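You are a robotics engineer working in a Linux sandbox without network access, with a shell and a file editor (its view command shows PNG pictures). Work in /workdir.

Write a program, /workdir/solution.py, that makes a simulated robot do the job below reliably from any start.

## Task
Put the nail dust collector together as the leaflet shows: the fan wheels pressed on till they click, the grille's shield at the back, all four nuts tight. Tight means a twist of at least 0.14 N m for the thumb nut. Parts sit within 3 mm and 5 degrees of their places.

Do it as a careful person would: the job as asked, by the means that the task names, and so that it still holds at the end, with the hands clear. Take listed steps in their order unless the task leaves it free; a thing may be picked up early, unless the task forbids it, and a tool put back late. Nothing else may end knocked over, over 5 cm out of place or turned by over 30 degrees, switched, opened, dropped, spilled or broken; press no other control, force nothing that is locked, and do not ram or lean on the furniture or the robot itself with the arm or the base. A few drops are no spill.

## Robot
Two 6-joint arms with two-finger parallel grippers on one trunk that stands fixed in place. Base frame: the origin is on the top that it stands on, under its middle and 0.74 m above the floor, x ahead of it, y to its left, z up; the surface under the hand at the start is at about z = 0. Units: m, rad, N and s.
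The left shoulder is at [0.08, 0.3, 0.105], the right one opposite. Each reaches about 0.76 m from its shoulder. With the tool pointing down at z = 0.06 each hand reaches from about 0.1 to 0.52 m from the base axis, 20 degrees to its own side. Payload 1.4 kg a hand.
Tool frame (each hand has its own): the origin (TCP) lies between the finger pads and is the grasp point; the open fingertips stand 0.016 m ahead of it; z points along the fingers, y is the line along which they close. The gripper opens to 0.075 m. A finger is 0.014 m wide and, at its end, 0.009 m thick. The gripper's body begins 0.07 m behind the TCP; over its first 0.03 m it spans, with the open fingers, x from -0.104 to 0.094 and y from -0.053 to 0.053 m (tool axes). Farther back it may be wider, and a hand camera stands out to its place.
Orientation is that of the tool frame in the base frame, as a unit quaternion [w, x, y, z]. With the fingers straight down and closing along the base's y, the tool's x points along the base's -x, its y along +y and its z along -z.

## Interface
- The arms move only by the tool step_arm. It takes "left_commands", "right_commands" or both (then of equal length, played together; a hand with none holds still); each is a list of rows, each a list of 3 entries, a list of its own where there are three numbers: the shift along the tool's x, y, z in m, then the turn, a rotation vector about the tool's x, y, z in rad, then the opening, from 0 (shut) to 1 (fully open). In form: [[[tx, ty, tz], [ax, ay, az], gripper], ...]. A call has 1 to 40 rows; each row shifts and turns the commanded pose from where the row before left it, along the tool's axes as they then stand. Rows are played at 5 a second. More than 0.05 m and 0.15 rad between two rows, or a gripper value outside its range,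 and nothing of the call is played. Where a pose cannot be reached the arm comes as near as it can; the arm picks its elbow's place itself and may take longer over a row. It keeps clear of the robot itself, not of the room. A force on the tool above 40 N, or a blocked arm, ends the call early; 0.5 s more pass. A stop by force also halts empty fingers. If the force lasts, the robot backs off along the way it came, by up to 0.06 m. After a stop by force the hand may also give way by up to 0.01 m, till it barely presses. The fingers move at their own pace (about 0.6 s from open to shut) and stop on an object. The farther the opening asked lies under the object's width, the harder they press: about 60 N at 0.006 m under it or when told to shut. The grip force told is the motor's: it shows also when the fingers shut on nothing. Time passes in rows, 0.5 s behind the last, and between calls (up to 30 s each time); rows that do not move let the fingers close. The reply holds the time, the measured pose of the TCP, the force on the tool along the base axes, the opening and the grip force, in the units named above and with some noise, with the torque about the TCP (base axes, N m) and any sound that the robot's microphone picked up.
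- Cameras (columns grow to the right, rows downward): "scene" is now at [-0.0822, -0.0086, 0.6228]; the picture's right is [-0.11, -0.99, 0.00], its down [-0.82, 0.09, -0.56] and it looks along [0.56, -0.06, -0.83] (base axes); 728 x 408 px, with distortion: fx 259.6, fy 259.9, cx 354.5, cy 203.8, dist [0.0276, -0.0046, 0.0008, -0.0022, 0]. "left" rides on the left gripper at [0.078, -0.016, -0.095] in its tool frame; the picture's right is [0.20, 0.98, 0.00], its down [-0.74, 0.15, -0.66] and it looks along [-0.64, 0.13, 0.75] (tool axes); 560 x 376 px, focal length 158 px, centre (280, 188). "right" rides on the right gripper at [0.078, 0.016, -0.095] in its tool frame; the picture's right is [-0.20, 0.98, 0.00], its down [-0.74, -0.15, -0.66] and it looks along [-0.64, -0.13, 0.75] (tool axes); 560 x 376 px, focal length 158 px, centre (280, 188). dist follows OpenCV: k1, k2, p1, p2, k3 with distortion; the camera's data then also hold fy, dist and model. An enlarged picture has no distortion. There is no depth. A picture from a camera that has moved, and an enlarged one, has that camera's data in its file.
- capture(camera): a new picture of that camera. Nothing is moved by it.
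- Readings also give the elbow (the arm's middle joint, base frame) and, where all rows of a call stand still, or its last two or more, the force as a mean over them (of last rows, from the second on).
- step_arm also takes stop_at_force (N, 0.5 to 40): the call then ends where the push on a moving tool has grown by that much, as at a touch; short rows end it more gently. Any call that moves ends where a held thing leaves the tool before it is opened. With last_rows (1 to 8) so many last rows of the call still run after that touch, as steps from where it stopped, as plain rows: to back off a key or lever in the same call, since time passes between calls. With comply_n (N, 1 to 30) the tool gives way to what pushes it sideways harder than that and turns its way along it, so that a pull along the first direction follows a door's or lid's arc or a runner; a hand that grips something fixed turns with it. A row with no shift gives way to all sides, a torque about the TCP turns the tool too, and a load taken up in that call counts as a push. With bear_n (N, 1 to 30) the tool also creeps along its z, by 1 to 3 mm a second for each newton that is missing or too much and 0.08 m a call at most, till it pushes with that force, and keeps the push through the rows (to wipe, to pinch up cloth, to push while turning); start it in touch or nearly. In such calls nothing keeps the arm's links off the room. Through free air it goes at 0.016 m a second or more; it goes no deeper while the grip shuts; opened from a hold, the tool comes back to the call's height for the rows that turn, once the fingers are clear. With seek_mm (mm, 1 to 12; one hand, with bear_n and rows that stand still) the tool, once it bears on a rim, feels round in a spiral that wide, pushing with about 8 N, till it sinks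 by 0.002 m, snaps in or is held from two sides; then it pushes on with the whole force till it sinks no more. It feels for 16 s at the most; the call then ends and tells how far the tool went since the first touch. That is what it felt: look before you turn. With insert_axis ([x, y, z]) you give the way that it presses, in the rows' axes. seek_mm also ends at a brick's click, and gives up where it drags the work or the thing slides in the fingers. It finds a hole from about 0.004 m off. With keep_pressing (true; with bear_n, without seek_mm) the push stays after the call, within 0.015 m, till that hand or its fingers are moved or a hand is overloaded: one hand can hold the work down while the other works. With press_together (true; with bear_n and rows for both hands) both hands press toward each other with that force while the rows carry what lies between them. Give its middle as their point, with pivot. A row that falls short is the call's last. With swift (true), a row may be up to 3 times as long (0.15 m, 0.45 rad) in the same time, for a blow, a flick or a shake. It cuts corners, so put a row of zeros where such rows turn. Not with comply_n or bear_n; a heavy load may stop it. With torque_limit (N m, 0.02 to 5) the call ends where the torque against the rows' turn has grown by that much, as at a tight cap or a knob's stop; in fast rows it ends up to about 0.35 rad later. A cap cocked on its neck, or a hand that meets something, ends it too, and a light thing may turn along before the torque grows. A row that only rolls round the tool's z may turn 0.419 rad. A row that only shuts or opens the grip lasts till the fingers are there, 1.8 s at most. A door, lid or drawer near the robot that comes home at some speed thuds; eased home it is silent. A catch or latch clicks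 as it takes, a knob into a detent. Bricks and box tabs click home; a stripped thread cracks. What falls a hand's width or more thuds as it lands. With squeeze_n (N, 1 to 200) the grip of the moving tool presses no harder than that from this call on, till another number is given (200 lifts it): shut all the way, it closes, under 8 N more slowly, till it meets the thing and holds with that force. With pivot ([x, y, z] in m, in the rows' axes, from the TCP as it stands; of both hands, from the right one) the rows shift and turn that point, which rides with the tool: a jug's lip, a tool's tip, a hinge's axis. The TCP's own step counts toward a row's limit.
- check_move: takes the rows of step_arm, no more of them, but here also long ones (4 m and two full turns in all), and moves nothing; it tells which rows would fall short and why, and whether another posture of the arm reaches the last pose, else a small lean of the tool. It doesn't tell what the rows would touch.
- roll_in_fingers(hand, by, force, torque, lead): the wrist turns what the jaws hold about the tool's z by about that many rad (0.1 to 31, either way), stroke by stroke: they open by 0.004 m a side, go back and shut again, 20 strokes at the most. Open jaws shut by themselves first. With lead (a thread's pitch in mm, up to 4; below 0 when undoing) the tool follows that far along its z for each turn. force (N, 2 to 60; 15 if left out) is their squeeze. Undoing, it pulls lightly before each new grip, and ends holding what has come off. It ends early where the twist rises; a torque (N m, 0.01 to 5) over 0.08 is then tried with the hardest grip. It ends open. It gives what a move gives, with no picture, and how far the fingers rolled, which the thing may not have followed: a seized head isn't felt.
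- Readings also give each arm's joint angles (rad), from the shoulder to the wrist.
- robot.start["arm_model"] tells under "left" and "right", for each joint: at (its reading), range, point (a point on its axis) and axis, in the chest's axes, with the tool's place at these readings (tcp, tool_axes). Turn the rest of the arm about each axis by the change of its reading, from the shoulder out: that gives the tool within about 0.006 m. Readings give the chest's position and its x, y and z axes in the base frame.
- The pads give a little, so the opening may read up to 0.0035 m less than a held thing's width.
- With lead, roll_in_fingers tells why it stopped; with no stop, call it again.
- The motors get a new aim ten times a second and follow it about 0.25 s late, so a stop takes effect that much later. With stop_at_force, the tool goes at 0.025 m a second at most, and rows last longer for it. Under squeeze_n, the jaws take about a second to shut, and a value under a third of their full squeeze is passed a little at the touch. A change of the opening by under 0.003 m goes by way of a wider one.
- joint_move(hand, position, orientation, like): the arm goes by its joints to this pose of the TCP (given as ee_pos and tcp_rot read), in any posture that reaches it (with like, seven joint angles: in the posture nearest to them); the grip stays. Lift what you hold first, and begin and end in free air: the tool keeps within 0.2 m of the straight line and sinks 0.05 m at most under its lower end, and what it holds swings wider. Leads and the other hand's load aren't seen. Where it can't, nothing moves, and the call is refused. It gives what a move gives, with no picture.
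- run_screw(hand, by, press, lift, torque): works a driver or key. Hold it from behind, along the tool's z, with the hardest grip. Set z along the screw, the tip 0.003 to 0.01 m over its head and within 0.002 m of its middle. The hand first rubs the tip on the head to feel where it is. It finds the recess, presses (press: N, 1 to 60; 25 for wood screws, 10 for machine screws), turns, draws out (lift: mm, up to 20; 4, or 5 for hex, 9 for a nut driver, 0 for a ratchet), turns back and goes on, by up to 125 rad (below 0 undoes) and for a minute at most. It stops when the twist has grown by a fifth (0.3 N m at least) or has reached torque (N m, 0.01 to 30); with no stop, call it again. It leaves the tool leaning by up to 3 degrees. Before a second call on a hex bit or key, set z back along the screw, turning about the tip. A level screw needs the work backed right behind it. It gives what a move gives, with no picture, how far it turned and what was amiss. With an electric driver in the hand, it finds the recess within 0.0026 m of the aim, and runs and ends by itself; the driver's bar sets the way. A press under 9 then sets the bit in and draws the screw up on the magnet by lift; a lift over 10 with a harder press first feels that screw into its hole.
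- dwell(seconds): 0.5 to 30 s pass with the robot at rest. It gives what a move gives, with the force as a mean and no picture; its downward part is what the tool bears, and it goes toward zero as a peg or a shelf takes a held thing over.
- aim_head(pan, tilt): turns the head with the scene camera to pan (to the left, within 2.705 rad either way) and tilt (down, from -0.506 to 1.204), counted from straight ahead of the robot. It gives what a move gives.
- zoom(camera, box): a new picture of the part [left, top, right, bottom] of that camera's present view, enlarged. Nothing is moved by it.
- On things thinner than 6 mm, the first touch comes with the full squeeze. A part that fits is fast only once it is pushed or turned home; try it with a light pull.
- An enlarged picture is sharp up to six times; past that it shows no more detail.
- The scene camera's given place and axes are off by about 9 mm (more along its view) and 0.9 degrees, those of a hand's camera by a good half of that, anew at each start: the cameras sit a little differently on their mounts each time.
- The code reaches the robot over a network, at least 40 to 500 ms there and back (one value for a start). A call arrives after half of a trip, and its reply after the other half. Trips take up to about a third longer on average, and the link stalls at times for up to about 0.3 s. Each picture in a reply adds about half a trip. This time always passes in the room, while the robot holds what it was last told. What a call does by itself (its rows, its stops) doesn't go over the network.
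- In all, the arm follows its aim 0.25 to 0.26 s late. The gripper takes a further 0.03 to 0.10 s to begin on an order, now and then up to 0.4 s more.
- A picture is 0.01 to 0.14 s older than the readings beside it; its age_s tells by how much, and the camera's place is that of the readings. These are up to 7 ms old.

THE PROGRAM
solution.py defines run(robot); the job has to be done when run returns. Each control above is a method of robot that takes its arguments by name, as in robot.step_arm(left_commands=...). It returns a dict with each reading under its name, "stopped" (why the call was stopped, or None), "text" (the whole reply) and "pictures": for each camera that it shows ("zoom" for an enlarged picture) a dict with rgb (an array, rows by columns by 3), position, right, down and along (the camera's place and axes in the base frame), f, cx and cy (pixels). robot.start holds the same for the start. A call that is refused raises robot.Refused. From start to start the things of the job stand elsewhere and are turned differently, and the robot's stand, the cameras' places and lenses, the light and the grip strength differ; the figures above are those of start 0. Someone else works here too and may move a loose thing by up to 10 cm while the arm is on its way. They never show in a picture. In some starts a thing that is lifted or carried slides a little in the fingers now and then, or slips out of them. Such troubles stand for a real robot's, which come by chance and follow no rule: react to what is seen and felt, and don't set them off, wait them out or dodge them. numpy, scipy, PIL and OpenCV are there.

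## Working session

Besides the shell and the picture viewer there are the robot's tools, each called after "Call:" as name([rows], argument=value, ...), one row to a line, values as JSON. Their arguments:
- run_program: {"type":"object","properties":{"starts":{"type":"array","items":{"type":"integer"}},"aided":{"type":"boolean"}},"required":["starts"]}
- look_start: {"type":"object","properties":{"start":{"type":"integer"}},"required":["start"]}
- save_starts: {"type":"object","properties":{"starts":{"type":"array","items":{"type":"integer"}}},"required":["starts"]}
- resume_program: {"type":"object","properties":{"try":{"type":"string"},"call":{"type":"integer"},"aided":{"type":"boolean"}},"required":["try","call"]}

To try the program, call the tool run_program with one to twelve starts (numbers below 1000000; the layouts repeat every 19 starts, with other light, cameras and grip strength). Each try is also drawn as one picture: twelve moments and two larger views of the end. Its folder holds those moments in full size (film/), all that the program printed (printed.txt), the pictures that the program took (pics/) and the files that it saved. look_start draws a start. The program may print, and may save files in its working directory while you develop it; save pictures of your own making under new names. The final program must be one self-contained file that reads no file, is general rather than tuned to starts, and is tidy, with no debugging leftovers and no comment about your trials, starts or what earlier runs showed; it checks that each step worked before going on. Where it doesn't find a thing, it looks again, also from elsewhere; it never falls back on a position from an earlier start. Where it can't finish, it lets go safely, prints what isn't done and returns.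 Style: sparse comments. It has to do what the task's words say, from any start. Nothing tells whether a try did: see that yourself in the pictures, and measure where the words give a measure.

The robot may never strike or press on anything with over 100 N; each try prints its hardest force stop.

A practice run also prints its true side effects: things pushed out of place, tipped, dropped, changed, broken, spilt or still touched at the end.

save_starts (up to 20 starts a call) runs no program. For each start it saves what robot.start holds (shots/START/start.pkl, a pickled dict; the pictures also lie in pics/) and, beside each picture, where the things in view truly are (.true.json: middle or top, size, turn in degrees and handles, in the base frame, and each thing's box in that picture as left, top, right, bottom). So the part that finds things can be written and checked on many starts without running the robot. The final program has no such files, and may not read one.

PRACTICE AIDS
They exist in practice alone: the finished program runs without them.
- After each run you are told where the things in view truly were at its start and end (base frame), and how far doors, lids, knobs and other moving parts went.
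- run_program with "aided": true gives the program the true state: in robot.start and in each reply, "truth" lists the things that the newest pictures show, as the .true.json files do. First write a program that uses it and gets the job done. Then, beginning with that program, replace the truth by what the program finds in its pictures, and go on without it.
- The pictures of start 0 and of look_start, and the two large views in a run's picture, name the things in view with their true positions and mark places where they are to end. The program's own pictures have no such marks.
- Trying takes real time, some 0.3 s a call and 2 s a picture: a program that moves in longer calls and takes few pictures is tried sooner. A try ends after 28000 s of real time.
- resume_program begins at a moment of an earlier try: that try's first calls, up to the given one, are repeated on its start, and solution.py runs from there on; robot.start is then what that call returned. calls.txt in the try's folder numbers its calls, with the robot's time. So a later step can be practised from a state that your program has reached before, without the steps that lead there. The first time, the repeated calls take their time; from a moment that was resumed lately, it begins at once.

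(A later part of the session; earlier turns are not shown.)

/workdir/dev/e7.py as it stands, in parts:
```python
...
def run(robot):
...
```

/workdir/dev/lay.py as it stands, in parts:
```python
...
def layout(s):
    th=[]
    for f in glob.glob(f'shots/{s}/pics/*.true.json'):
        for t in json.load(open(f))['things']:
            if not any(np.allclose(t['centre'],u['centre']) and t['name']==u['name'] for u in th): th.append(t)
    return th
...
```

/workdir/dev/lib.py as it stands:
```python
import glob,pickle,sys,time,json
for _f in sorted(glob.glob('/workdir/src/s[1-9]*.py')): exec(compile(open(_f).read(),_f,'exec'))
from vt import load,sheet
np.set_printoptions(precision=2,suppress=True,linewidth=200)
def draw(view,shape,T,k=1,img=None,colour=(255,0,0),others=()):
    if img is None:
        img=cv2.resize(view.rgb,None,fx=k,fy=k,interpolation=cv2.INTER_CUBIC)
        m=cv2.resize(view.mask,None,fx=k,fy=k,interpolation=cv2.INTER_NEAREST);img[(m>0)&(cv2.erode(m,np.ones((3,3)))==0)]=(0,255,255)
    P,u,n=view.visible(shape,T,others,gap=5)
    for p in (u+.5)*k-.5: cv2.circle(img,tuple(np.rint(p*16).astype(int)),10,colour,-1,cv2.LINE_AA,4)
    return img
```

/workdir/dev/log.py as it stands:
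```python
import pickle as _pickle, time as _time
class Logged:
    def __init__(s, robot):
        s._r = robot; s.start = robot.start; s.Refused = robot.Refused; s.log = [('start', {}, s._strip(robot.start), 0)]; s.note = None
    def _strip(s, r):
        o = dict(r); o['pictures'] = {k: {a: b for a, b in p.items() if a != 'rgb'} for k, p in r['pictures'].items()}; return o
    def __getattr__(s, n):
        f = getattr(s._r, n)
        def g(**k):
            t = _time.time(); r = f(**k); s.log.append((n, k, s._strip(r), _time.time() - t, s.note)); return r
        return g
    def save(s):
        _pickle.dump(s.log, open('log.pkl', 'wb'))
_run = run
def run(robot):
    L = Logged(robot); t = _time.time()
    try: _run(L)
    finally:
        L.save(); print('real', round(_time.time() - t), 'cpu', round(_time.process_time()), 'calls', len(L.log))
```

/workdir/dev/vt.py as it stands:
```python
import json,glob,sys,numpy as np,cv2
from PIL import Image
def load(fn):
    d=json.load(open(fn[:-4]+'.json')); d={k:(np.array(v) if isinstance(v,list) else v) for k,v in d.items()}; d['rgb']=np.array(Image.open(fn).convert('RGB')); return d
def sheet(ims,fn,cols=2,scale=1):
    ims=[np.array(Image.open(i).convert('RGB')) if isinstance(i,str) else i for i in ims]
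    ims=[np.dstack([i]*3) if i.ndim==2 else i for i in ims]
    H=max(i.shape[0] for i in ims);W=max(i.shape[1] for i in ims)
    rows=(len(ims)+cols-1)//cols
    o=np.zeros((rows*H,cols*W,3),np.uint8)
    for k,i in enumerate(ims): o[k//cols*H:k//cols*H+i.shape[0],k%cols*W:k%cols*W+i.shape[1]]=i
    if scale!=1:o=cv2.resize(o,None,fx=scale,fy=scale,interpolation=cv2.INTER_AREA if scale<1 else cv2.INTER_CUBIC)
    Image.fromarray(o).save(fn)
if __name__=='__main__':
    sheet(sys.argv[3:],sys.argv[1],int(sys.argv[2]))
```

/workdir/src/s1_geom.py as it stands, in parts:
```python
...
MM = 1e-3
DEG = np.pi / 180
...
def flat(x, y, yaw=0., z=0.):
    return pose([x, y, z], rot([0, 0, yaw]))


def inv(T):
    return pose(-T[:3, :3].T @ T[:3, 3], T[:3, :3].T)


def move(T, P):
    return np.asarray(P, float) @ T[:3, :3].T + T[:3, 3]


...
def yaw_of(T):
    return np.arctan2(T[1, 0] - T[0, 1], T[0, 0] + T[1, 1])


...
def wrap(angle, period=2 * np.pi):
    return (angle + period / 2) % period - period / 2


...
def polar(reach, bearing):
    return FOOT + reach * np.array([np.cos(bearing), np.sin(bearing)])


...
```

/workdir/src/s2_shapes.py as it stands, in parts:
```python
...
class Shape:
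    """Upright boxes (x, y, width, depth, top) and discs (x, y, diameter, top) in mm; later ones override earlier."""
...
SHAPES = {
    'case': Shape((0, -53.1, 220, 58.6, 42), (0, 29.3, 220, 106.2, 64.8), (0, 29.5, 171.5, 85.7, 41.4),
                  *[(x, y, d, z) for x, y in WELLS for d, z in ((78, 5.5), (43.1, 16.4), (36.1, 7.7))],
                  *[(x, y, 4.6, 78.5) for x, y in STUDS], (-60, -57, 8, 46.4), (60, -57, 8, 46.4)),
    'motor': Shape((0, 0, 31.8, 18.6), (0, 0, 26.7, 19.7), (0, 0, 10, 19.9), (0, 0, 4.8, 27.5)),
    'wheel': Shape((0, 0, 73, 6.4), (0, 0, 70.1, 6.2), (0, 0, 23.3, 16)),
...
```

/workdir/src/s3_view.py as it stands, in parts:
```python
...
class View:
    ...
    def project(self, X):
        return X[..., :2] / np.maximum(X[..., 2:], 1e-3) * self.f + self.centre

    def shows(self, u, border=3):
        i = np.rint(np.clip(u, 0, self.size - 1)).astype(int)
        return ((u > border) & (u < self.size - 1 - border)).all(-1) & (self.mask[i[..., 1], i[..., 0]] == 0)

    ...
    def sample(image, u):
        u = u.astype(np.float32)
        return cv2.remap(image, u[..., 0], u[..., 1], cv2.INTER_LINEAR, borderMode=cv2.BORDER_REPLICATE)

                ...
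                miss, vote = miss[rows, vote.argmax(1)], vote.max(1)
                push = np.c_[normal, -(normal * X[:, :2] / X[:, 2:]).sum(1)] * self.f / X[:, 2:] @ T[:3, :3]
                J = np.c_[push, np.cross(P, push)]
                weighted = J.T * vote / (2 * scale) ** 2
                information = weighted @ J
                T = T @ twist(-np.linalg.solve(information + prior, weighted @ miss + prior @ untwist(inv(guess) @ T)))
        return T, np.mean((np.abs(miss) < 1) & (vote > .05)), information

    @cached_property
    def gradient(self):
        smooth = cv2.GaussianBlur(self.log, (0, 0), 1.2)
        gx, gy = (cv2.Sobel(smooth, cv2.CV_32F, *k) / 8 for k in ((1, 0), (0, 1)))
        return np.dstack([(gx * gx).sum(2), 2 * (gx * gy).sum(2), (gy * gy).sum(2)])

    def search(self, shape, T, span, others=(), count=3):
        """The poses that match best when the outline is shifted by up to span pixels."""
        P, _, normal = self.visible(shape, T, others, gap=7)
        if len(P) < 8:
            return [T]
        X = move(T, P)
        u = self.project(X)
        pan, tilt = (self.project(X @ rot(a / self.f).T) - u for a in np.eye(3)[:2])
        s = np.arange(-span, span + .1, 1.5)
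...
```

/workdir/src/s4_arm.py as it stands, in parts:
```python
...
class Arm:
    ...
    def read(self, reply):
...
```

Call:
run_program(starts=[7,0], aided=true)

```text
start 7: the program crashed; ended at 73 s after 32 calls; force stops 0; side effects: none; picture: runs/010_start7/film.png
truly, at the start (base frame, m): dust collector case middle [0.457, -0.222, 0.041], turned 135.0 degrees; fan motor middle [0.353, -0.077, 0.014], turned 26.0 degrees; pleated filter middle [0.55, -0.402, 0.011], turned 95.0 degrees; fan motor middle [0.081, -0.128, 0.014], turned -100.0 degrees; pleated filter middle [0.642, -0.491, 0.011], turned -137.0 degrees; fan guard middle [0.496, -0.557, 0.011], turned 130.0 degrees; top grille middle [0.337, -0.39, 0.014], turned 138.0 degrees; wrist rest middle [0.708, -0.358, 0.018], turned 145.0 degrees; fan wheel middle [0.202, -0.255, 0.008], turned -92.0 degrees; fan wheel middle [0.232, -0.044, 0.008], turned 146.0 degrees; thumb nut middle [0.41, -0.038, 0.008], turned -77.0 degrees; thumb nut middle [0.369, -0.002, 0.008], turned -5.0 degrees; thumb nut middle [0.195, 0.03, 0.008], turned 167.0 degrees; thumb nut middle [0.298, 0.06, 0.008], turned -170.0 degrees; bamboo tray middle [0.252, 0.426, 0.015], turned 45.0 degrees; dust collector leaflet middle [0.255, -0.587, 0.133], turned 138.0 degrees
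truly, at the end (base frame, m): dust collector case middle [0.457, -0.222, 0.041], turned 135.0 degrees; fan motor middle [0.353, -0.077, 0.014], turned 26.0 degrees; pleated filter middle [0.55, -0.402, 0.011], turned 95.0 degrees; fan motor middle [0.081, -0.128, 0.014], turned -100.0 degrees; pleated filter middle [0.619, -0.479, 0.011], turned -137.0 degrees; fan guard middle [0.563, -0.554, 0.011], turned 128.0 degrees; top grille middle [0.337, -0.39, 0.014], turned 138.0 degrees; wrist rest middle [0.676, -0.35, 0.018], turned 146.0 degrees; fan wheel middle [0.202, -0.255, 0.008], turned -92.0 degrees; fan wheel middle [0.232, -0.044, 0.008], turned 146.0 degrees; thumb nut middle [0.41, -0.038, 0.008], turned -77.0 degrees; thumb nut middle [0.369, -0.002, 0.008], turned -5.0 degrees; thumb nut middle [0.195, 0.03, 0.008], turned 167.0 degrees; thumb nut middle [0.298, 0.06, 0.008], turned -170.0 degrees; bamboo tray middle [0.252, 0.426, 0.015], turned 45.0 degrees
0.91 0.86 0.87 0.85 0.88 off [-0.   0.2  0.2 -0.3 -2.7 -2. ] [-4.5  0.6  5.4] [ 0.1  0.4 -0.1 -0. ]
over rest 40 [ 698.5 -347.6   53. ] t 47.0 tcp [ 696.7 -350.1  120.4] lag [-1.9 -2.4  5. ] F [ 5.7 -1.7  1.6] gap 0.0 38.9 []
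press t 49.1 tcp [ 706.  -350.3   49. ] lag [ 7.4 -2.6 30.9] F [-1.  -0.2  3.8] gap 0.0 38.6 []
drag t 50.8 tcp [ 684.8 -347.6   48.8] lag [21.1 -2.6 30.8] F [ 8.4 -1.2  2.8] gap 0.0 38.6 []
over filter 25 [ 612.5 -472.3   27.3] t 54.4 tcp [ 613.7 -473.    71.9] lag [ 1.  -0.6  6.6] F [-11.5   5.   -3.3] gap 0.0 38.7 []
press t 56.1 tcp [ 628.8 -476.6   24.3] lag [16.3 -4.2 32. ] F [ 6.8 -2.7  6.9] gap 0.0 38.5 []
drag t 57.6 tcp [ 611.1 -469.9   24.3] lag [27.3 -6.5 32. ] F [ 9.4 -3.4  5.3] gap 0.0 38.1 []
over guard 20 [ 473.3 -535.4   21.1] t 61.3 tcp [ 474.1 -533.3   49.7] lag [ 0.8  2.1 -6.4] F [ 8.8 -5.2  0.5] gap 0.0 38.0 []
press t 63.0 tcp [ 476.8 -534.3   14.5] lag [ 3.5  1.1 28.4] F [-0.9 -1.3 13.1] gap 0.0 38.7 []
drag t 64.5 tcp [ 474.2 -533.6   14.9] lag [ 22.6 -10.5  28.8] F [ 3.2 -2.3  7.5] gap 0.0 38.3 []
case [0.457, -0.222, 0.041] 135.0 0; filter [0.55, -0.402, 0.011] 95.0 0; filter [0.619, -0.479, 0.011] -137.0 0; guard [0.563, -0.554, 0.011] 128.0 0; rest [0.676, -0.35, 0.018] 146.0 0; real 74 cpu 5 calls 33
Traceback (most recent call last):
  File "solution.py", line 759, in run
    try: _run(L)
         ~~~~^^^
  File "solution.py", line 736, in run
    G=s.case.T@flat(0,-.0186,yaw,.051)@DOWN@rot4(tilt)@pose([0,0,-.011])
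      ~~~~~~~~~~~~~~~~~~~~~~~~~~~~~~~~^~~~~
ValueError: matmul: Input operand 1 has a mismatch in its core dimension 0, with gufunc signature (n?,k),(k,m?)->(n?,m?) (size 3 is different from 4)

start 0: the program crashed; ended at 71 s after 32 calls; force stops 0; side effects: none; picture: runs/010_start0/film.png
truly, at the start (base frame, m): dust collector case middle [0.462, -0.209, 0.041], turned 126.0 degrees; fan motor middle [0.199, 0.094, 0.014], turned -146.0 degrees; pleated filter middle [0.559, -0.426, 0.011], turned 159.0 degrees; fan motor middle [0.414, -0.035, 0.014], turned -135.0 degrees; pleated filter middle [0.664, -0.529, 0.011], turned -85.0 degrees; fan guard middle [0.527, -0.61, 0.011], turned 111.0 degrees; top grille middle [0.3, -0.36, 0.014], turned 141.0 degrees; wrist rest middle [0.699, -0.346, 0.018], turned -41.0 degrees; fan wheel middle [0.222, -0.117, 0.008], turned -24.0 degrees; fan wheel middle [0.022, -0.155, 0.008], turned -162.0 degrees; thumb nut middle [0.325, -0.113, 0.008], turned 148.0 degrees; thumb nut middle [0.347, -0.068, 0.008], turned 141.0 degrees; thumb nut middle [0.302, -0.003, 0.008], turned -36.0 degrees; thumb nut middle [0.202, -0.018, 0.008], turned -24.0 degrees; bamboo tray middle [0.252, 0.426, 0.015], turned 45.0 degrees; dust collector leaflet middle [0.198, -0.566, 0.133], turned 130.0 degrees
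truly, at the end (base frame, m): dust collector case middle [0.462, -0.209, 0.041], turned 126.0 degrees; fan motor middle [0.199, 0.094, 0.014], turned -146.0 degrees; pleated filter middle [0.559, -0.426, 0.011], turned 159.0 degrees; fan motor middle [0.414, -0.035, 0.014], turned -135.0 degrees; pleated filter middle [0.638, -0.516, 0.011], turned -85.0 degrees; fan guard middle [0.516, -0.597, 0.011], turned 113.0 degrees; top grille middle [0.3, -0.36, 0.014], turned 141.0 degrees; wrist rest middle [0.666, -0.341, 0.018], turned -40.0 degrees; fan wheel middle [0.222, -0.117, 0.008], turned -24.0 degrees; fan wheel middle [0.022, -0.155, 0.008], turned -162.0 degrees; thumb nut middle [0.325, -0.113, 0.008], turned 148.0 degrees; thumb nut middle [0.347, -0.068, 0.008], turned 141.0 degrees; thumb nut middle [0.302, -0.003, 0.008], turned -36.0 degrees; thumb nut middle [0.202, -0.018, 0.008], turned -24.0 degrees; bamboo tray middle [0.252, 0.426, 0.015], turned 45.0 degrees
0.82 0.58 0.83 0.85 0.77 off [ 0.   0.3 -0.4 -1.7  0.5  2.7] [ 4.9 -1.  -0.8] [ 0.1 -0.3  0.4 -0. ]
over rest 35 [ 689.6 -349.    53.3] t 46.3 tcp [ 688.9 -344.   108.6] lag [-0.9  5.1  5. ] F [-7.9  1.7 -0.2] gap 0.2 45.9 []
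press t 48.1 tcp [ 699.8 -347.1   49.6] lag [10.2  2.  31.4] F [2.7 0.3 4.6] gap 0.2 45.8 []
drag t 49.7 tcp [ 678.8 -344.7   49.5] lag [24.1  1.6 31.2] F [ 8.7 -1.   4.1] gap 0.2 45.7 []
over filter 30 [ 630.  -519.9   27.4] t 53.1 tcp [ 632.9 -517.2   71. ] lag [2.6 2.9 4.2] F [-14.4   7.9  -3.7] gap 0.2 46.1 []
press t 54.7 tcp [ 643.  -522.4   25.7] lag [13.  -2.4 33.3] F [-4.4  1.4  4.7] gap 0.2 45.9 []
drag t 56.1 tcp [ 628.8 -516.2   25.9] lag [26.8 -7.  33.5] F [ 8.8 -3.8  4.9] gap 0.2 45.5 []
over guard 20 [ 499.9 -595.7   21.1] t 59.5 tcp [ 504.2 -596.2   48.9] lag [ 4.3 -0.4 -7.2] F [ 1.5 -0.7 -0.3] gap 0.2 46.1 []
press t 61.1 tcp [ 518.8 -608.3   21.2] lag [ 18.9 -12.6  35.1] F [ 3.9 -2.6  8. ] gap 0.2 45.9 []
drag t 62.5 tcp [ 508.9 -600.1   19.2] lag [ 29.8 -18.3  33. ] F [ 5.1 -4.3  5.6] gap 0.2 45.6 []
case [0.462, -0.209, 0.041] 126.0 0; filter [0.559, -0.426, 0.011] 159.0 0; filter [0.638, -0.516, 0.011] -85.0 0; guard [0.516, -0.597, 0.011] 113.0 0; rest [0.666, -0.341, 0.018] -40.0 0; real 70 cpu 6 calls 33
Traceback (most recent call last):
  File "solution.py", line 759, in run
    try: _run(L)
         ~~~~^^^
  File "solution.py", line 736, in run
    G=s.case.T@flat(0,-.0186,yaw,.051)@DOWN@rot4(tilt)@pose([0,0,-.011])
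      ~~~~~~~~~~~~~~~~~~~~~~~~~~~~~~~~^~~~~
ValueError: matmul: Input operand 1 has a mismatch in its core dimension 0, with gufunc signature (n?,k),(k,m?)->(n?,m?) (size 3 is different from 4)
```

```bash
cd /workdir; sed -i 's/,.051)@DOWN@rot4/,.051)@pose(R=DOWN)@rot4/; /^    drag(s,/d; 0,/^    s.truth()/{/^    s.truth()/d}' dev/e7.py; cat src/s[1-6]*.py dev/x1.py dev/e7.py dev/log.py > solution.py; python3 -c "import solution"
```

```text
(no output)
```

Call:
run_program(starts=[0], aided=true)

```text
start 0: the program ran to its end; ended at 69 s after 36 calls; force stops 0; side effects: none; picture: runs/011_start0/film.png
truly, at the start (base frame, m): dust collector case middle [0.462, -0.209, 0.041], turned 126.0 degrees; fan motor middle [0.199, 0.094, 0.014], turned -146.0 degrees; pleated filter middle [0.559, -0.426, 0.011], turned 159.0 degrees; fan motor middle [0.414, -0.035, 0.014], turned -135.0 degrees; pleated filter middle [0.664, -0.529, 0.011], turned -85.0 degrees; fan guard middle [0.527, -0.61, 0.011], turned 111.0 degrees; top grille middle [0.3, -0.36, 0.014], turned 141.0 degrees; wrist rest middle [0.699, -0.346, 0.018], turned -41.0 degrees; fan wheel middle [0.222, -0.117, 0.008], turned -24.0 degrees; fan wheel middle [0.022, -0.155, 0.008], turned -162.0 degrees; thumb nut middle [0.325, -0.113, 0.008], turned 148.0 degrees; thumb nut middle [0.347, -0.068, 0.008], turned 141.0 degrees; thumb nut middle [0.302, -0.003, 0.008], turned -36.0 degrees; thumb nut middle [0.202, -0.018, 0.008], turned -24.0 degrees; bamboo tray middle [0.252, 0.426, 0.015], turned 45.0 degrees; dust collector leaflet middle [0.198, -0.566, 0.133], turned 130.0 degrees
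truly, at the end (base frame, m): dust collector case middle [0.392, -0.216, 0.041], turned 126.0 degrees; fan motor middle [0.199, 0.094, 0.014], turned -146.0 degrees; pleated filter middle [0.559, -0.426, 0.011], turned 159.0 degrees; fan motor middle [0.414, -0.035, 0.014], turned -135.0 degrees; pleated filter middle [0.664, -0.529, 0.011], turned -85.0 degrees; fan guard middle [0.527, -0.61, 0.011], turned 111.0 degrees; top grille middle [0.3, -0.36, 0.014], turned 141.0 degrees; wrist rest middle [0.699, -0.346, 0.018], turned -41.0 degrees; fan wheel middle [0.222, -0.117, 0.008], turned -24.0 degrees; fan wheel middle [0.022, -0.155, 0.008], turned -162.0 degrees; thumb nut middle [0.325, -0.113, 0.008], turned 148.0 degrees; thumb nut middle [0.347, -0.068, 0.008], turned 141.0 degrees; thumb nut middle [0.302, -0.003, 0.008], turned -36.0 degrees; thumb nut middle [0.202, -0.018, 0.008], turned -24.0 degrees; bamboo tray middle [0.252, 0.426, 0.015], turned 45.0 degrees
0.8 0.56 0.84 0.86 0.75 off [ 0.   0.4 -0.6 -1.6  0.5  2.7] [ 4.9 -1.1 -0.5] [ 0.1 -0.3  0.4 -0. ]
tilt 0.0 0.26272808138372294
at t 50.9 tcp [ 487.7 -198.2   61.5] lag [1.8 1.5 7. ] F [-0.1  1.   2. ] gap 29.6 0.0 []
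shut t 51.9 tcp [ 487.6 -197.8   60.8] lag [1.8 1.8 6.4] F [1.7 1.1 3.3] gap 9.9 59.9 []
dwell t 53.4 tcp [ 487.6 -197.8   60.8] lag [1.8 1.8 6.4] F [1.5 1.3 3.3] gap 9.9 59.8 []
lift t 54.9 tcp [ 480.9 -193.7   68.7] lag [ -6.9   4.4 -23.3] F [ 2.3  0.5 -8. ] gap 9.9 60.2 []
dwell t 56.5 tcp [ 481.6 -194.3   68.1] lag [ -6.2   3.8 -23.9] F [-2.1 -0.6 -9.1] gap 9.9 60.5 []
moved t 58.8 tcp [ 419.  -204.2   66.5] lag [  1.2   3.9 -25.5] F [ 6.7  1.5 -8.5] gap 9.9 60.2 []
down t 60.3 tcp [ 418.1 -204.5   61. ] lag [0.3 3.6 2. ] F [6.6 2.9 3.9] gap 9.9 60.0 []
open t 61.3 tcp [ 417.4 -205.4   59.8] lag [-0.4  2.7  0.8] F [5.5 2.1 3.2] gap 29.8 0.1 []
case [0.392, -0.216, 0.041] 126.0 0; filter [0.559, -0.426, 0.011] 159.0 0; filter [0.664, -0.529, 0.011] -85.0 0; guard [0.527, -0.61, 0.011] 111.0 0; rest [0.699, -0.346, 0.018] -41.0 0; real 70 cpu 5 calls 37
```

```bash
cd /workdir; cat > dev/t.py <<'EOF'
from lib import *
def chroma(rgb):
    L=np.log(cv2.GaussianBlur(rgb.astype(np.float32),(0,0),.6)+6);return np.dstack([L[...,0]-L[...,1],L[...,1]-L[...,2],L.mean(2)])
ims=[]
for cam in('scene','right'):
  for s in range(19):
    f=glob.glob(f'shots/{s}/pics/*{cam}.png')[0];p=load(f);c=chroma(p['rgb']).reshape(-1,3);v=View(p)
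    g=np.array([(*polar(r,a),0) for r in np.linspace(.12,.45,20) for a in np.linspace(-.2,1.7,40)]) if cam=='scene' else np.array([(x,y,0) for x in np.linspace(.3,.6,30) for y in np.linspace(-.55,-.25,30)])
    u=v.project(move(inv(v.T),g));u=u[v.shows(u)];x=v.sample(chroma(v.rgb),u[None])[0];ref=np.median(x,0)
    for i in range(5):ref=np.median(x[np.hypot(*(x-ref)[:,:2].T)<.1],0)
    print(cam,s,ref,np.percentile(x[np.hypot(*(x-ref)[:,:2].T)<.1]-ref,[5,95],axis=0).T.ravel())
    if cam=='right' and s<12:
        d=chroma(p['rgb'])-ref;im=np.full((300,300,3),255,np.uint8);k=np.clip((d[...,:2].reshape(-1,2)+1.2)*125,0,299).astype(int);im[299-k[:,1],k[:,0]]=p['rgb'].reshape(-1,3)
        for t in(-1,-.5,0,.5,1):im[:,int((t+1.2)*125)][::4]=0;im[299-int((t+1.2)*125)][::4]=0
        ims.append(np.hstack([cv2.resize(p['rgb'],(447,300)),im]))
sheet(ims[:6],'view/a.png',2)
EOF
python3 dev/t.py
```

```text
scene 0 [0.15 0.2  4.57] [-0.03  0.02 -0.05  0.04 -0.44  0.16]
scene 1 [0.13 0.21 4.6 ] [-0.03  0.02 -0.06  0.05 -0.41  0.15]
scene 2 [0.17 0.24 4.5 ] [-0.02  0.02 -0.04  0.05 -0.42  0.12]
scene 3 [0.15 0.22 4.66] [-0.03  0.02 -0.04  0.04 -0.41  0.12]
scene 4 [0.12 0.22 4.54] [-0.03  0.02 -0.04  0.05 -0.47  0.21]
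scene 5 [0.14 0.21 4.54] [-0.02  0.02 -0.04  0.04 -0.33  0.15]
scene 6 [0.14 0.21 4.45] [-0.02  0.02 -0.04  0.04 -0.37  0.16]
scene 7 [0.18 0.21 4.64] [-0.03  0.02 -0.04  0.04 -0.4   0.13]
scene 8 [0.18 0.23 4.64] [-0.03  0.02 -0.04  0.05 -0.43  0.17]
scene 9 [0.12 0.15 4.63] [-0.03  0.02 -0.04  0.05 -0.43  0.2 ]
scene 10 [0.15 0.2  4.63] [-0.03  0.02 -0.06  0.05 -0.39  0.14]
scene 11 [0.12 0.19 4.6 ] [-0.02  0.02 -0.04  0.04 -0.31  0.15]
scene 12 [0.06 0.21 4.59] [-0.03  0.02 -0.05  0.04 -0.39  0.12]
scene 13 [0.12 0.21 4.61] [-0.03  0.02 -0.05  0.05 -0.46  0.15]
scene 14 [0.14 0.19 4.57] [-0.03  0.02 -0.05  0.05 -0.48  0.13]
scene 15 [0.18 0.24 4.51] [-0.03  0.02 -0.05  0.04 -0.42  0.13]
scene 16 [0.2  0.25 4.71] [-0.03  0.02 -0.05  0.04 -0.33  0.17]
scene 17 [0.13 0.21 4.52] [-0.02  0.02 -0.05  0.04 -0.29  0.21]
scene 18 [0.22 0.24 4.57] [-0.03  0.02 -0.05  0.05 -0.42  0.13]
right 0 [0.15 0.13 5.15] [-0.05  0.05 -0.07  0.08 -1.4   0.27]
right 1 [0.05 0.07 4.79] [-0.04  0.05 -0.05  0.07 -1.32  0.49]
right 2 [0.08 0.08 4.52] [-0.03  0.05 -0.06  0.07 -1.23  0.56]
right 3 [0.02 0.02 4.87] [-0.04  0.05 -0.04  0.07 -1.51  0.5 ]
right 4 [0.06 0.07 4.7 ] [-0.05  0.04 -0.08  0.08 -1.47  0.47]
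right 5 [0.05 0.05 5.  ] [-0.04  0.05 -0.04  0.07 -1.5   0.48]
right 6 [0.17 0.22 4.55] [-0.05  0.03 -0.07  0.06 -1.33  0.32]
right 7 [0.12 0.08 4.57] [-0.05  0.04 -0.06  0.08 -1.32  0.65]
right 8 [0.07 0.06 5.01] [-0.05  0.05 -0.06  0.07 -1.44  0.49]
right 9 [0.09 0.1  4.73] [-0.05  0.04 -0.08  0.06 -1.46  0.3 ]
right 10 [0.02 0.04 4.88] [-0.03  0.05 -0.05  0.07 -1.41  0.55]
right 11 [0.07 0.11 4.4 ] [-0.06  0.04 -0.07  0.08 -1.03  0.82]
right 12 [0.06 0.08 4.42] [-0.04  0.05 -0.06  0.06 -1.16  0.79]
right 13 [0.07 0.04 4.41] [-0.03  0.05 -0.03  0.07 -1.08  0.72]
right 14 [0.05 0.07 4.53] [-0.05  0.04 -0.07  0.08 -1.3   0.52]
right 15 [0.05 0.04 4.75] [-0.04  0.05 -0.07  0.07 -1.33  0.56]
right 16 [0.1  0.13 4.91] [-0.05  0.05 -0.08  0.07 -1.35  0.38]
right 17 [0.15 0.2  4.62] [-0.04  0.02 -0.08  0.04 -1.36  0.27]
right 18 [0.06 0.03 4.68] [-0.03  0.06 -0.06  0.07 -1.21  0.57]
```

View /workdir/view/a.png

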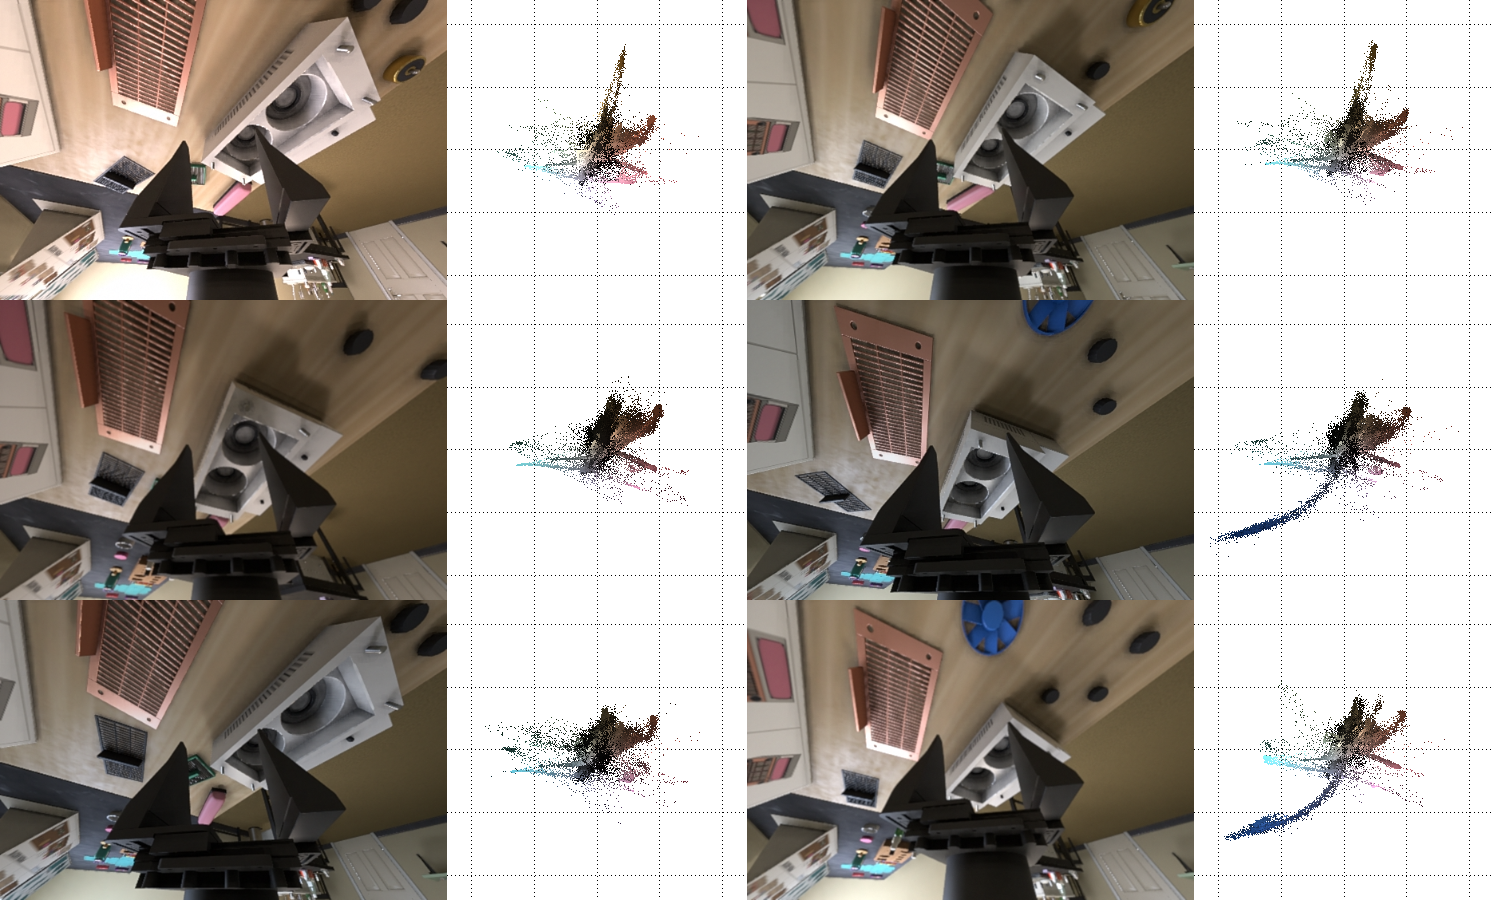

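```bash
cd /workdir; cat > src/s7_spot.py <<'EOF'


# ---------------------------------------------------------------- spotting parts by colour and silhouette

SKINS = dict(SHAPES, filter=Shape(*[(x, 0, 3, 84, 8.8) for x in (-38, 38)], *[(0, y, 79, 3, 8.8) for y in (-40.5, 40.5)],
                                  (0, 0, 6.2, 40.3, 20.3)))


def ramp(x, low, high):
    return np.clip((x - low) / (high - low), 0, 1)


def evidence(kind, warm, yellow, dark):
    """How much each pixel looks like the part, from log(R/G), log(G/B) and its darkness against the table."""
    gold = ramp(yellow - warm, .25, .5)
    black = ramp(dark, .25, .75) * ramp(-yellow, -.3, -.12) * ramp(warm, -.35, -.2)
    return {
        'case': lambda: ramp(-yellow - warm, -.3, -.18) * ramp(-dark, -.9, -.5) * ramp(warm, -.25, -.15),
        'motor': lambda: np.maximum(gold, black),
        'gold': lambda: gold,
        'wheel': lambda: ramp(-warm - yellow, .1, .5) * ramp(-yellow, .05, .25),
        'guard': lambda: ramp(dark, .15, .6) * ramp(-yellow, -.35, -.15) * ramp(warm, -.35, -.2),
        'filter': lambda: ramp(-warm, .05, .3) * ramp(yellow, -.3, -.1),
        'grille': lambda: ramp(warm - .35 * yellow, .15, .28) * ramp(yellow, -.08, .04),
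        'nut': lambda: black,
        'rest': lambda: np.maximum(ramp(warm - yellow, .15, .35) * ramp(-yellow, -.1, 0), .6 * black),
    }[kind]().astype(np.float32)


def silhouette(shape, T, eye, level):
    """Each prism's outline as the eye casts it on the plane at the given level."""
    circle = np.linspace(0, 2 * np.pi, 20, endpoint=False)
    for p in shape.prisms:
        ring = (np.c_[np.cos(circle), np.sin(circle)] * p[2] if len(p) == 4
                else np.array([[1, 1], [1, -1], [-1, -1], [-1, 1]]) * p[2:4]) / 2 + p[:2]
        P = move(T, np.vstack([np.c_[ring, np.full(len(ring), z)] for z in (0, p[-1])]))
        yield eye[:2] + (P[:, :2] - eye[:2]) * (eye[2] - level) / (eye[2] - P[:, 2:])


def spot(view, kind, centre, radius, floor=0., count=6):
    """Likely places of an upright part within radius of centre, as (score, pose), the best first."""
    shape, eye = SKINS[kind], view.T[:3, 3]
    size = shape.half.max()
    cell = .0015 if size < .05 else .003
    level = floor + shape.prisms[0][-1] * .6
    pad = int((np.hypot(*shape.half) + shape.top + .012) / cell)
    half = int(radius / cell) + pad
    xy = np.asarray(centre) + cell * np.stack(np.mgrid[-half:half + 1, -half:half + 1], -1)
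    X = move(inv(view.T), np.dstack([xy, np.full(xy.shape[:2], level)]))
    u = view.project(X)
    known = view.shows(u, 0) & (X[..., 2] > .02)
    if known.sum() < 50:
        return []
    warm, yellow, light = np.moveaxis(view.sample(view.tints, u), 2, 0)
    dark = np.percentile(light[known], 60) - light
    E = evidence(kind, warm, yellow, dark)
    if kind in ('guard', 'grille', 'wheel'):
        E = cv2.morphologyEx(E * known, cv2.MORPH_CLOSE, np.ones((7, 7) if kind == 'wheel' else (3, 3)))
    E = ((E - .5) * known).astype(np.float32)
    yaws = [0] if shape.round else np.arange(0, 2 * np.pi if kind == 'grille' else np.pi, 5 * DEG)
    scores = []
    for yaw in yaws:
        inside = np.zeros((2 * pad + 1,) * 2, np.uint8)
        for outline in silhouette(shape, flat(*centre, yaw, floor), eye, level):
            corners = ((outline - centre) / cell + pad)[:, ::-1] * 16
            cv2.fillConvexPoly(inside, cv2.convexHull(corners.astype(np.int32)), 1, shift=4)
        around = cv2.dilate(inside, cv2.getStructuringElement(cv2.MORPH_ELLIPSE, (9, 9))) - inside
        template = inside / inside.sum() - around / around.sum()
        scores.append(cv2.matchTemplate(E, template.astype(np.float32), cv2.TM_CCORR))
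    best, turn = np.max(scores, 0), np.argmax(scores, 0)
    xy = xy[pad:-pad, pad:-pad]
    best[np.linalg.norm(xy - centre, axis=2) > radius] = 0
    if kind in ('motor', 'nut'):
        gold = cv2.blur(evidence('gold', warm, yellow, dark) * known, (19, 19))[pad:-pad, pad:-pad]
        best *= ramp(gold, .01, .08) if kind == 'motor' else ramp(-gold, -.15, -.05)
    found = []
    while len(found) < count and best.max() > .2:
        i = np.unravel_index(best.argmax(), best.shape)
        found.append((float(best[i]), flat(*xy[i], yaws[turn[i]], floor)))
        best[np.linalg.norm(xy - xy[i], axis=2) < 1.6 * shape.half.min()] = 0
    return found
EOF
python3 - <<'EOF'
p='/workdir/src/s3_view.py';s=open(p).read()
s=s.replace('''    @cached_property
    def gradient(self):''','''    @cached_property
    def tints(self):
        r, g, b = np.moveaxis(np.log(cv2.GaussianBlur(self.rgb.astype(np.float32), (0, 0), .6) + 6), 2, 0)
        return np.dstack([r - g, g - b, (r + g + b) / 3])

    @cached_property
    def gradient(self):''')
open(p,'w').write(s)
EOF
cat > dev/t.py <<'EOF'
from lib import *
from lay import layout
N=dict(case=1,motor=2,wheel=2,guard=1,filter=2,grille=1,nut=4,rest=1)
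for run in('006_start0','006_start7','006_start9'):
    print(run,[f[-14:] for f in sorted(glob.glob(f'runs/{run}/pics/*.png'))][3:])
    f=sorted(glob.glob(f'runs/{run}/pics/*scene.png'))[-1];v=View(load(f));th=layout(int(run.split('start')[1]))
    for k in N:
        t0=time.time();o=spot(v,k,np.array([.4,-.3]),.5,count=N[k]+2);out=[]
        for sc,T in o:
            o2=spot(v,k,T[:2,3],.03,count=1);sc2,T=o2[0] if o2 else (0,T)
            t=min([t for t in th if t['name'].endswith(k)],key=lambda t:np.hypot(*(T[:2,3]-t['centre'][:2])));d=(T[:2,3]-t['centre'][:2])/MM
            out.append(f"{sc:.2f}/{sc2:.2f}"+(f"({d[0]:.0f},{d[1]:.0f},{wrap(yaw_of(T)/DEG-t['yaw'],180)*(not SHAPES[k].round):.0f})" if np.hypot(*d)<45 else f"X{T[:2,3]}"))
        print('  ',k,*out,f'{time.time()-t0:.1f}s')
EOF
python3 dev/t.py
```

```text
006_start0 ['/005_scene.png', 's/006_zoom.png', 's/007_zoom.png', 's/008_zoom.png']
   case 0.54/0.64(28,-22,-1) 0.41/0.41X[ 0.09 -0.63] 0.39/0.38X[ 0.82 -0.54] 1.1s
   motor 0.51/0.26X[ 0.58 -0.47] 0.28/0.76X[ 0.79 -0.65] 0.26/0.31X[ 0.69 -0.52] 0.24/0.26X[ 0.65 -0.52] 0.4s
   wheel 0.76/0.80(18,-10,-0) 0.73/0.76(21,-13,0) 0.3s
   guard 0.54/0.56X[ 0.1 -0.5] 0.53/0.54X[ 0.08 -0.3 ] 0.48/0.76(11,-14,-1) 0.5s
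   filter 0.26/0.27(19,-21,-4) 0.21/0.28(22,-26,0) 1.4s
   grille 0.59/0.59(16,-15,-1) 0.29/0.36(-29,21,-1) 0.25/0.33X[ 0.36 -0.41] 1.5s
   nut 0.59/0.54(26,-16,0) 0.54/0.69(20,-13,0) 0.54/0.47X[ 0.16 -0.34] 0.52/0.45X[ 0.66 -0.3 ] 0.51/0.53(20,-14,0) 0.50/0.55X[ 0.79 -0.05] 0.4s
   rest 0.84/0.84(19,-20,1) 0.67/0.74X[ 0.73 -0.38] 0.63/0.80(16,-17,1) 0.6s
006_start7 ['/005_scene.png', 's/006_zoom.png', 's/007_zoom.png', 's/008_zoom.png']
   case 0.59/0.70(24,-21,0) 0.41/0.39X[ 0.85 -0.57] 0.41/0.42X[ 0.05 -0.58] 1.2s
   motor 0.36/0.32X[ 0.53 -0.44] 0.33/0.30X[ 0.58 -0.43] 0.31/0.29X[ 0.68 -0.51] 0.31/0.30X[ 0.58 -0.4 ] 0.4s
   wheel 0.78/0.81(9,-8,0) 0.72/0.74(8,-8,-0) 0.4s
   guard 0.62/0.91(9,-16,0) 0.53/0.55X[ 0.07 -0.29] 0.49/0.60X[ 0.5  -0.28] 0.5s
   filter 0.23/0.28(20,-16,-88) 1.3s
   grille 0.72/0.73(9,-9,2) 0.36/0.45X[ 0.3  -0.36] 0.34/0.45X[ 0.39 -0.43] 1.4s
   nut 0.54/0.69(10,-7,0) 0.53/0.52X[ 0.14 -0.34] 0.52/0.41X[ 0.58 -0.31] 0.51/0.65(11,-8,-0) 0.50/0.64X[ 0.09 -0.53] 0.45/0.42X[ 0.59 -0.4 ] 0.4s
   rest 0.80/0.81(25,-23,-0) 0.72/0.81(31,-26,-0) 0.62/0.78(10,-11,-0) 0.5s
006_start9 ['/005_scene.png', 's/006_zoom.png', 's/007_zoom.png', 's/008_zoom.png']
   case 0.43/0.40X[ 0.16 -0.41] 0.42/0.40(-24,22,85) 0.32/0.32X[ 0.82 -0.52] 1.1s
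   motor 0.50/0.32X[ 0.57 -0.38] 0.49/0.27X[ 0.46 -0.47] 0.43/0.74X[ 0.78 -0.62] 0.27/0.74X[ 0.78 -0.62] 0.4s
   wheel 0.83/0.88(-1,8,-0) 0.79/0.82(0,8,-0) 0.4s
   guard 0.53/0.53X[ 0.06 -0.28] 0.46/0.51X[ 0.04 -0.5 ] 0.46/0.69(7,9,3) 0.6s
   filter 0.25/0.27(13,4,3) 0.24/0.25(11,3,-4) 1.5s
   grille 0.45/0.45(5,7,3) 0.24/0.29X[ 0.27 -0.32] 1.2s
   nut 0.63/0.71(-1,11,-0) 0.60/0.69(-1,10,-0) 0.60/0.72(-1,11,0) 0.57/0.59(-2,11,-0) 0.51/0.42X[ 0.58 -0.26] 0.47/0.47X[ 0.14 -0.31] 0.4s
   rest 0.82/0.79(17,5,0) 0.74/0.77(17,5,0) 0.65/0.71(41,-7,0) 0.6s
```

```bash
cd /workdir; cat > dev/t2.py <<'EOF'
from lib import *
ims=[]
for run in('006_start0','006_start9'):
    f=sorted(glob.glob(f'runs/{run}/pics/*scene.png'))[-1];v=View(load(f))
    xy=np.stack(np.meshgrid(np.arange(-.1,.9,.0017),np.arange(.2,-.8,-.0017)),-1);u=v.project(move(inv(v.T),np.dstack([xy,xy[...,0]*0+.01])))
    rgb=v.sample(v.rgb,u);w,y,l=np.moveaxis(v.sample(v.tints,u),2,0);d=np.percentile(l,60)-l
    ims+=[rgb,(np.dstack([evidence(k,w,y,d) for k in('case','filter','nut')])*255).astype(np.uint8),(np.dstack([evidence(k,w,y,d) for k in('grille','gold','rest')])*255).astype(np.uint8)]
sheet(ims,'view/a.png',3)
EOF
python3 dev/t2.py
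```

```text
(no output)
```

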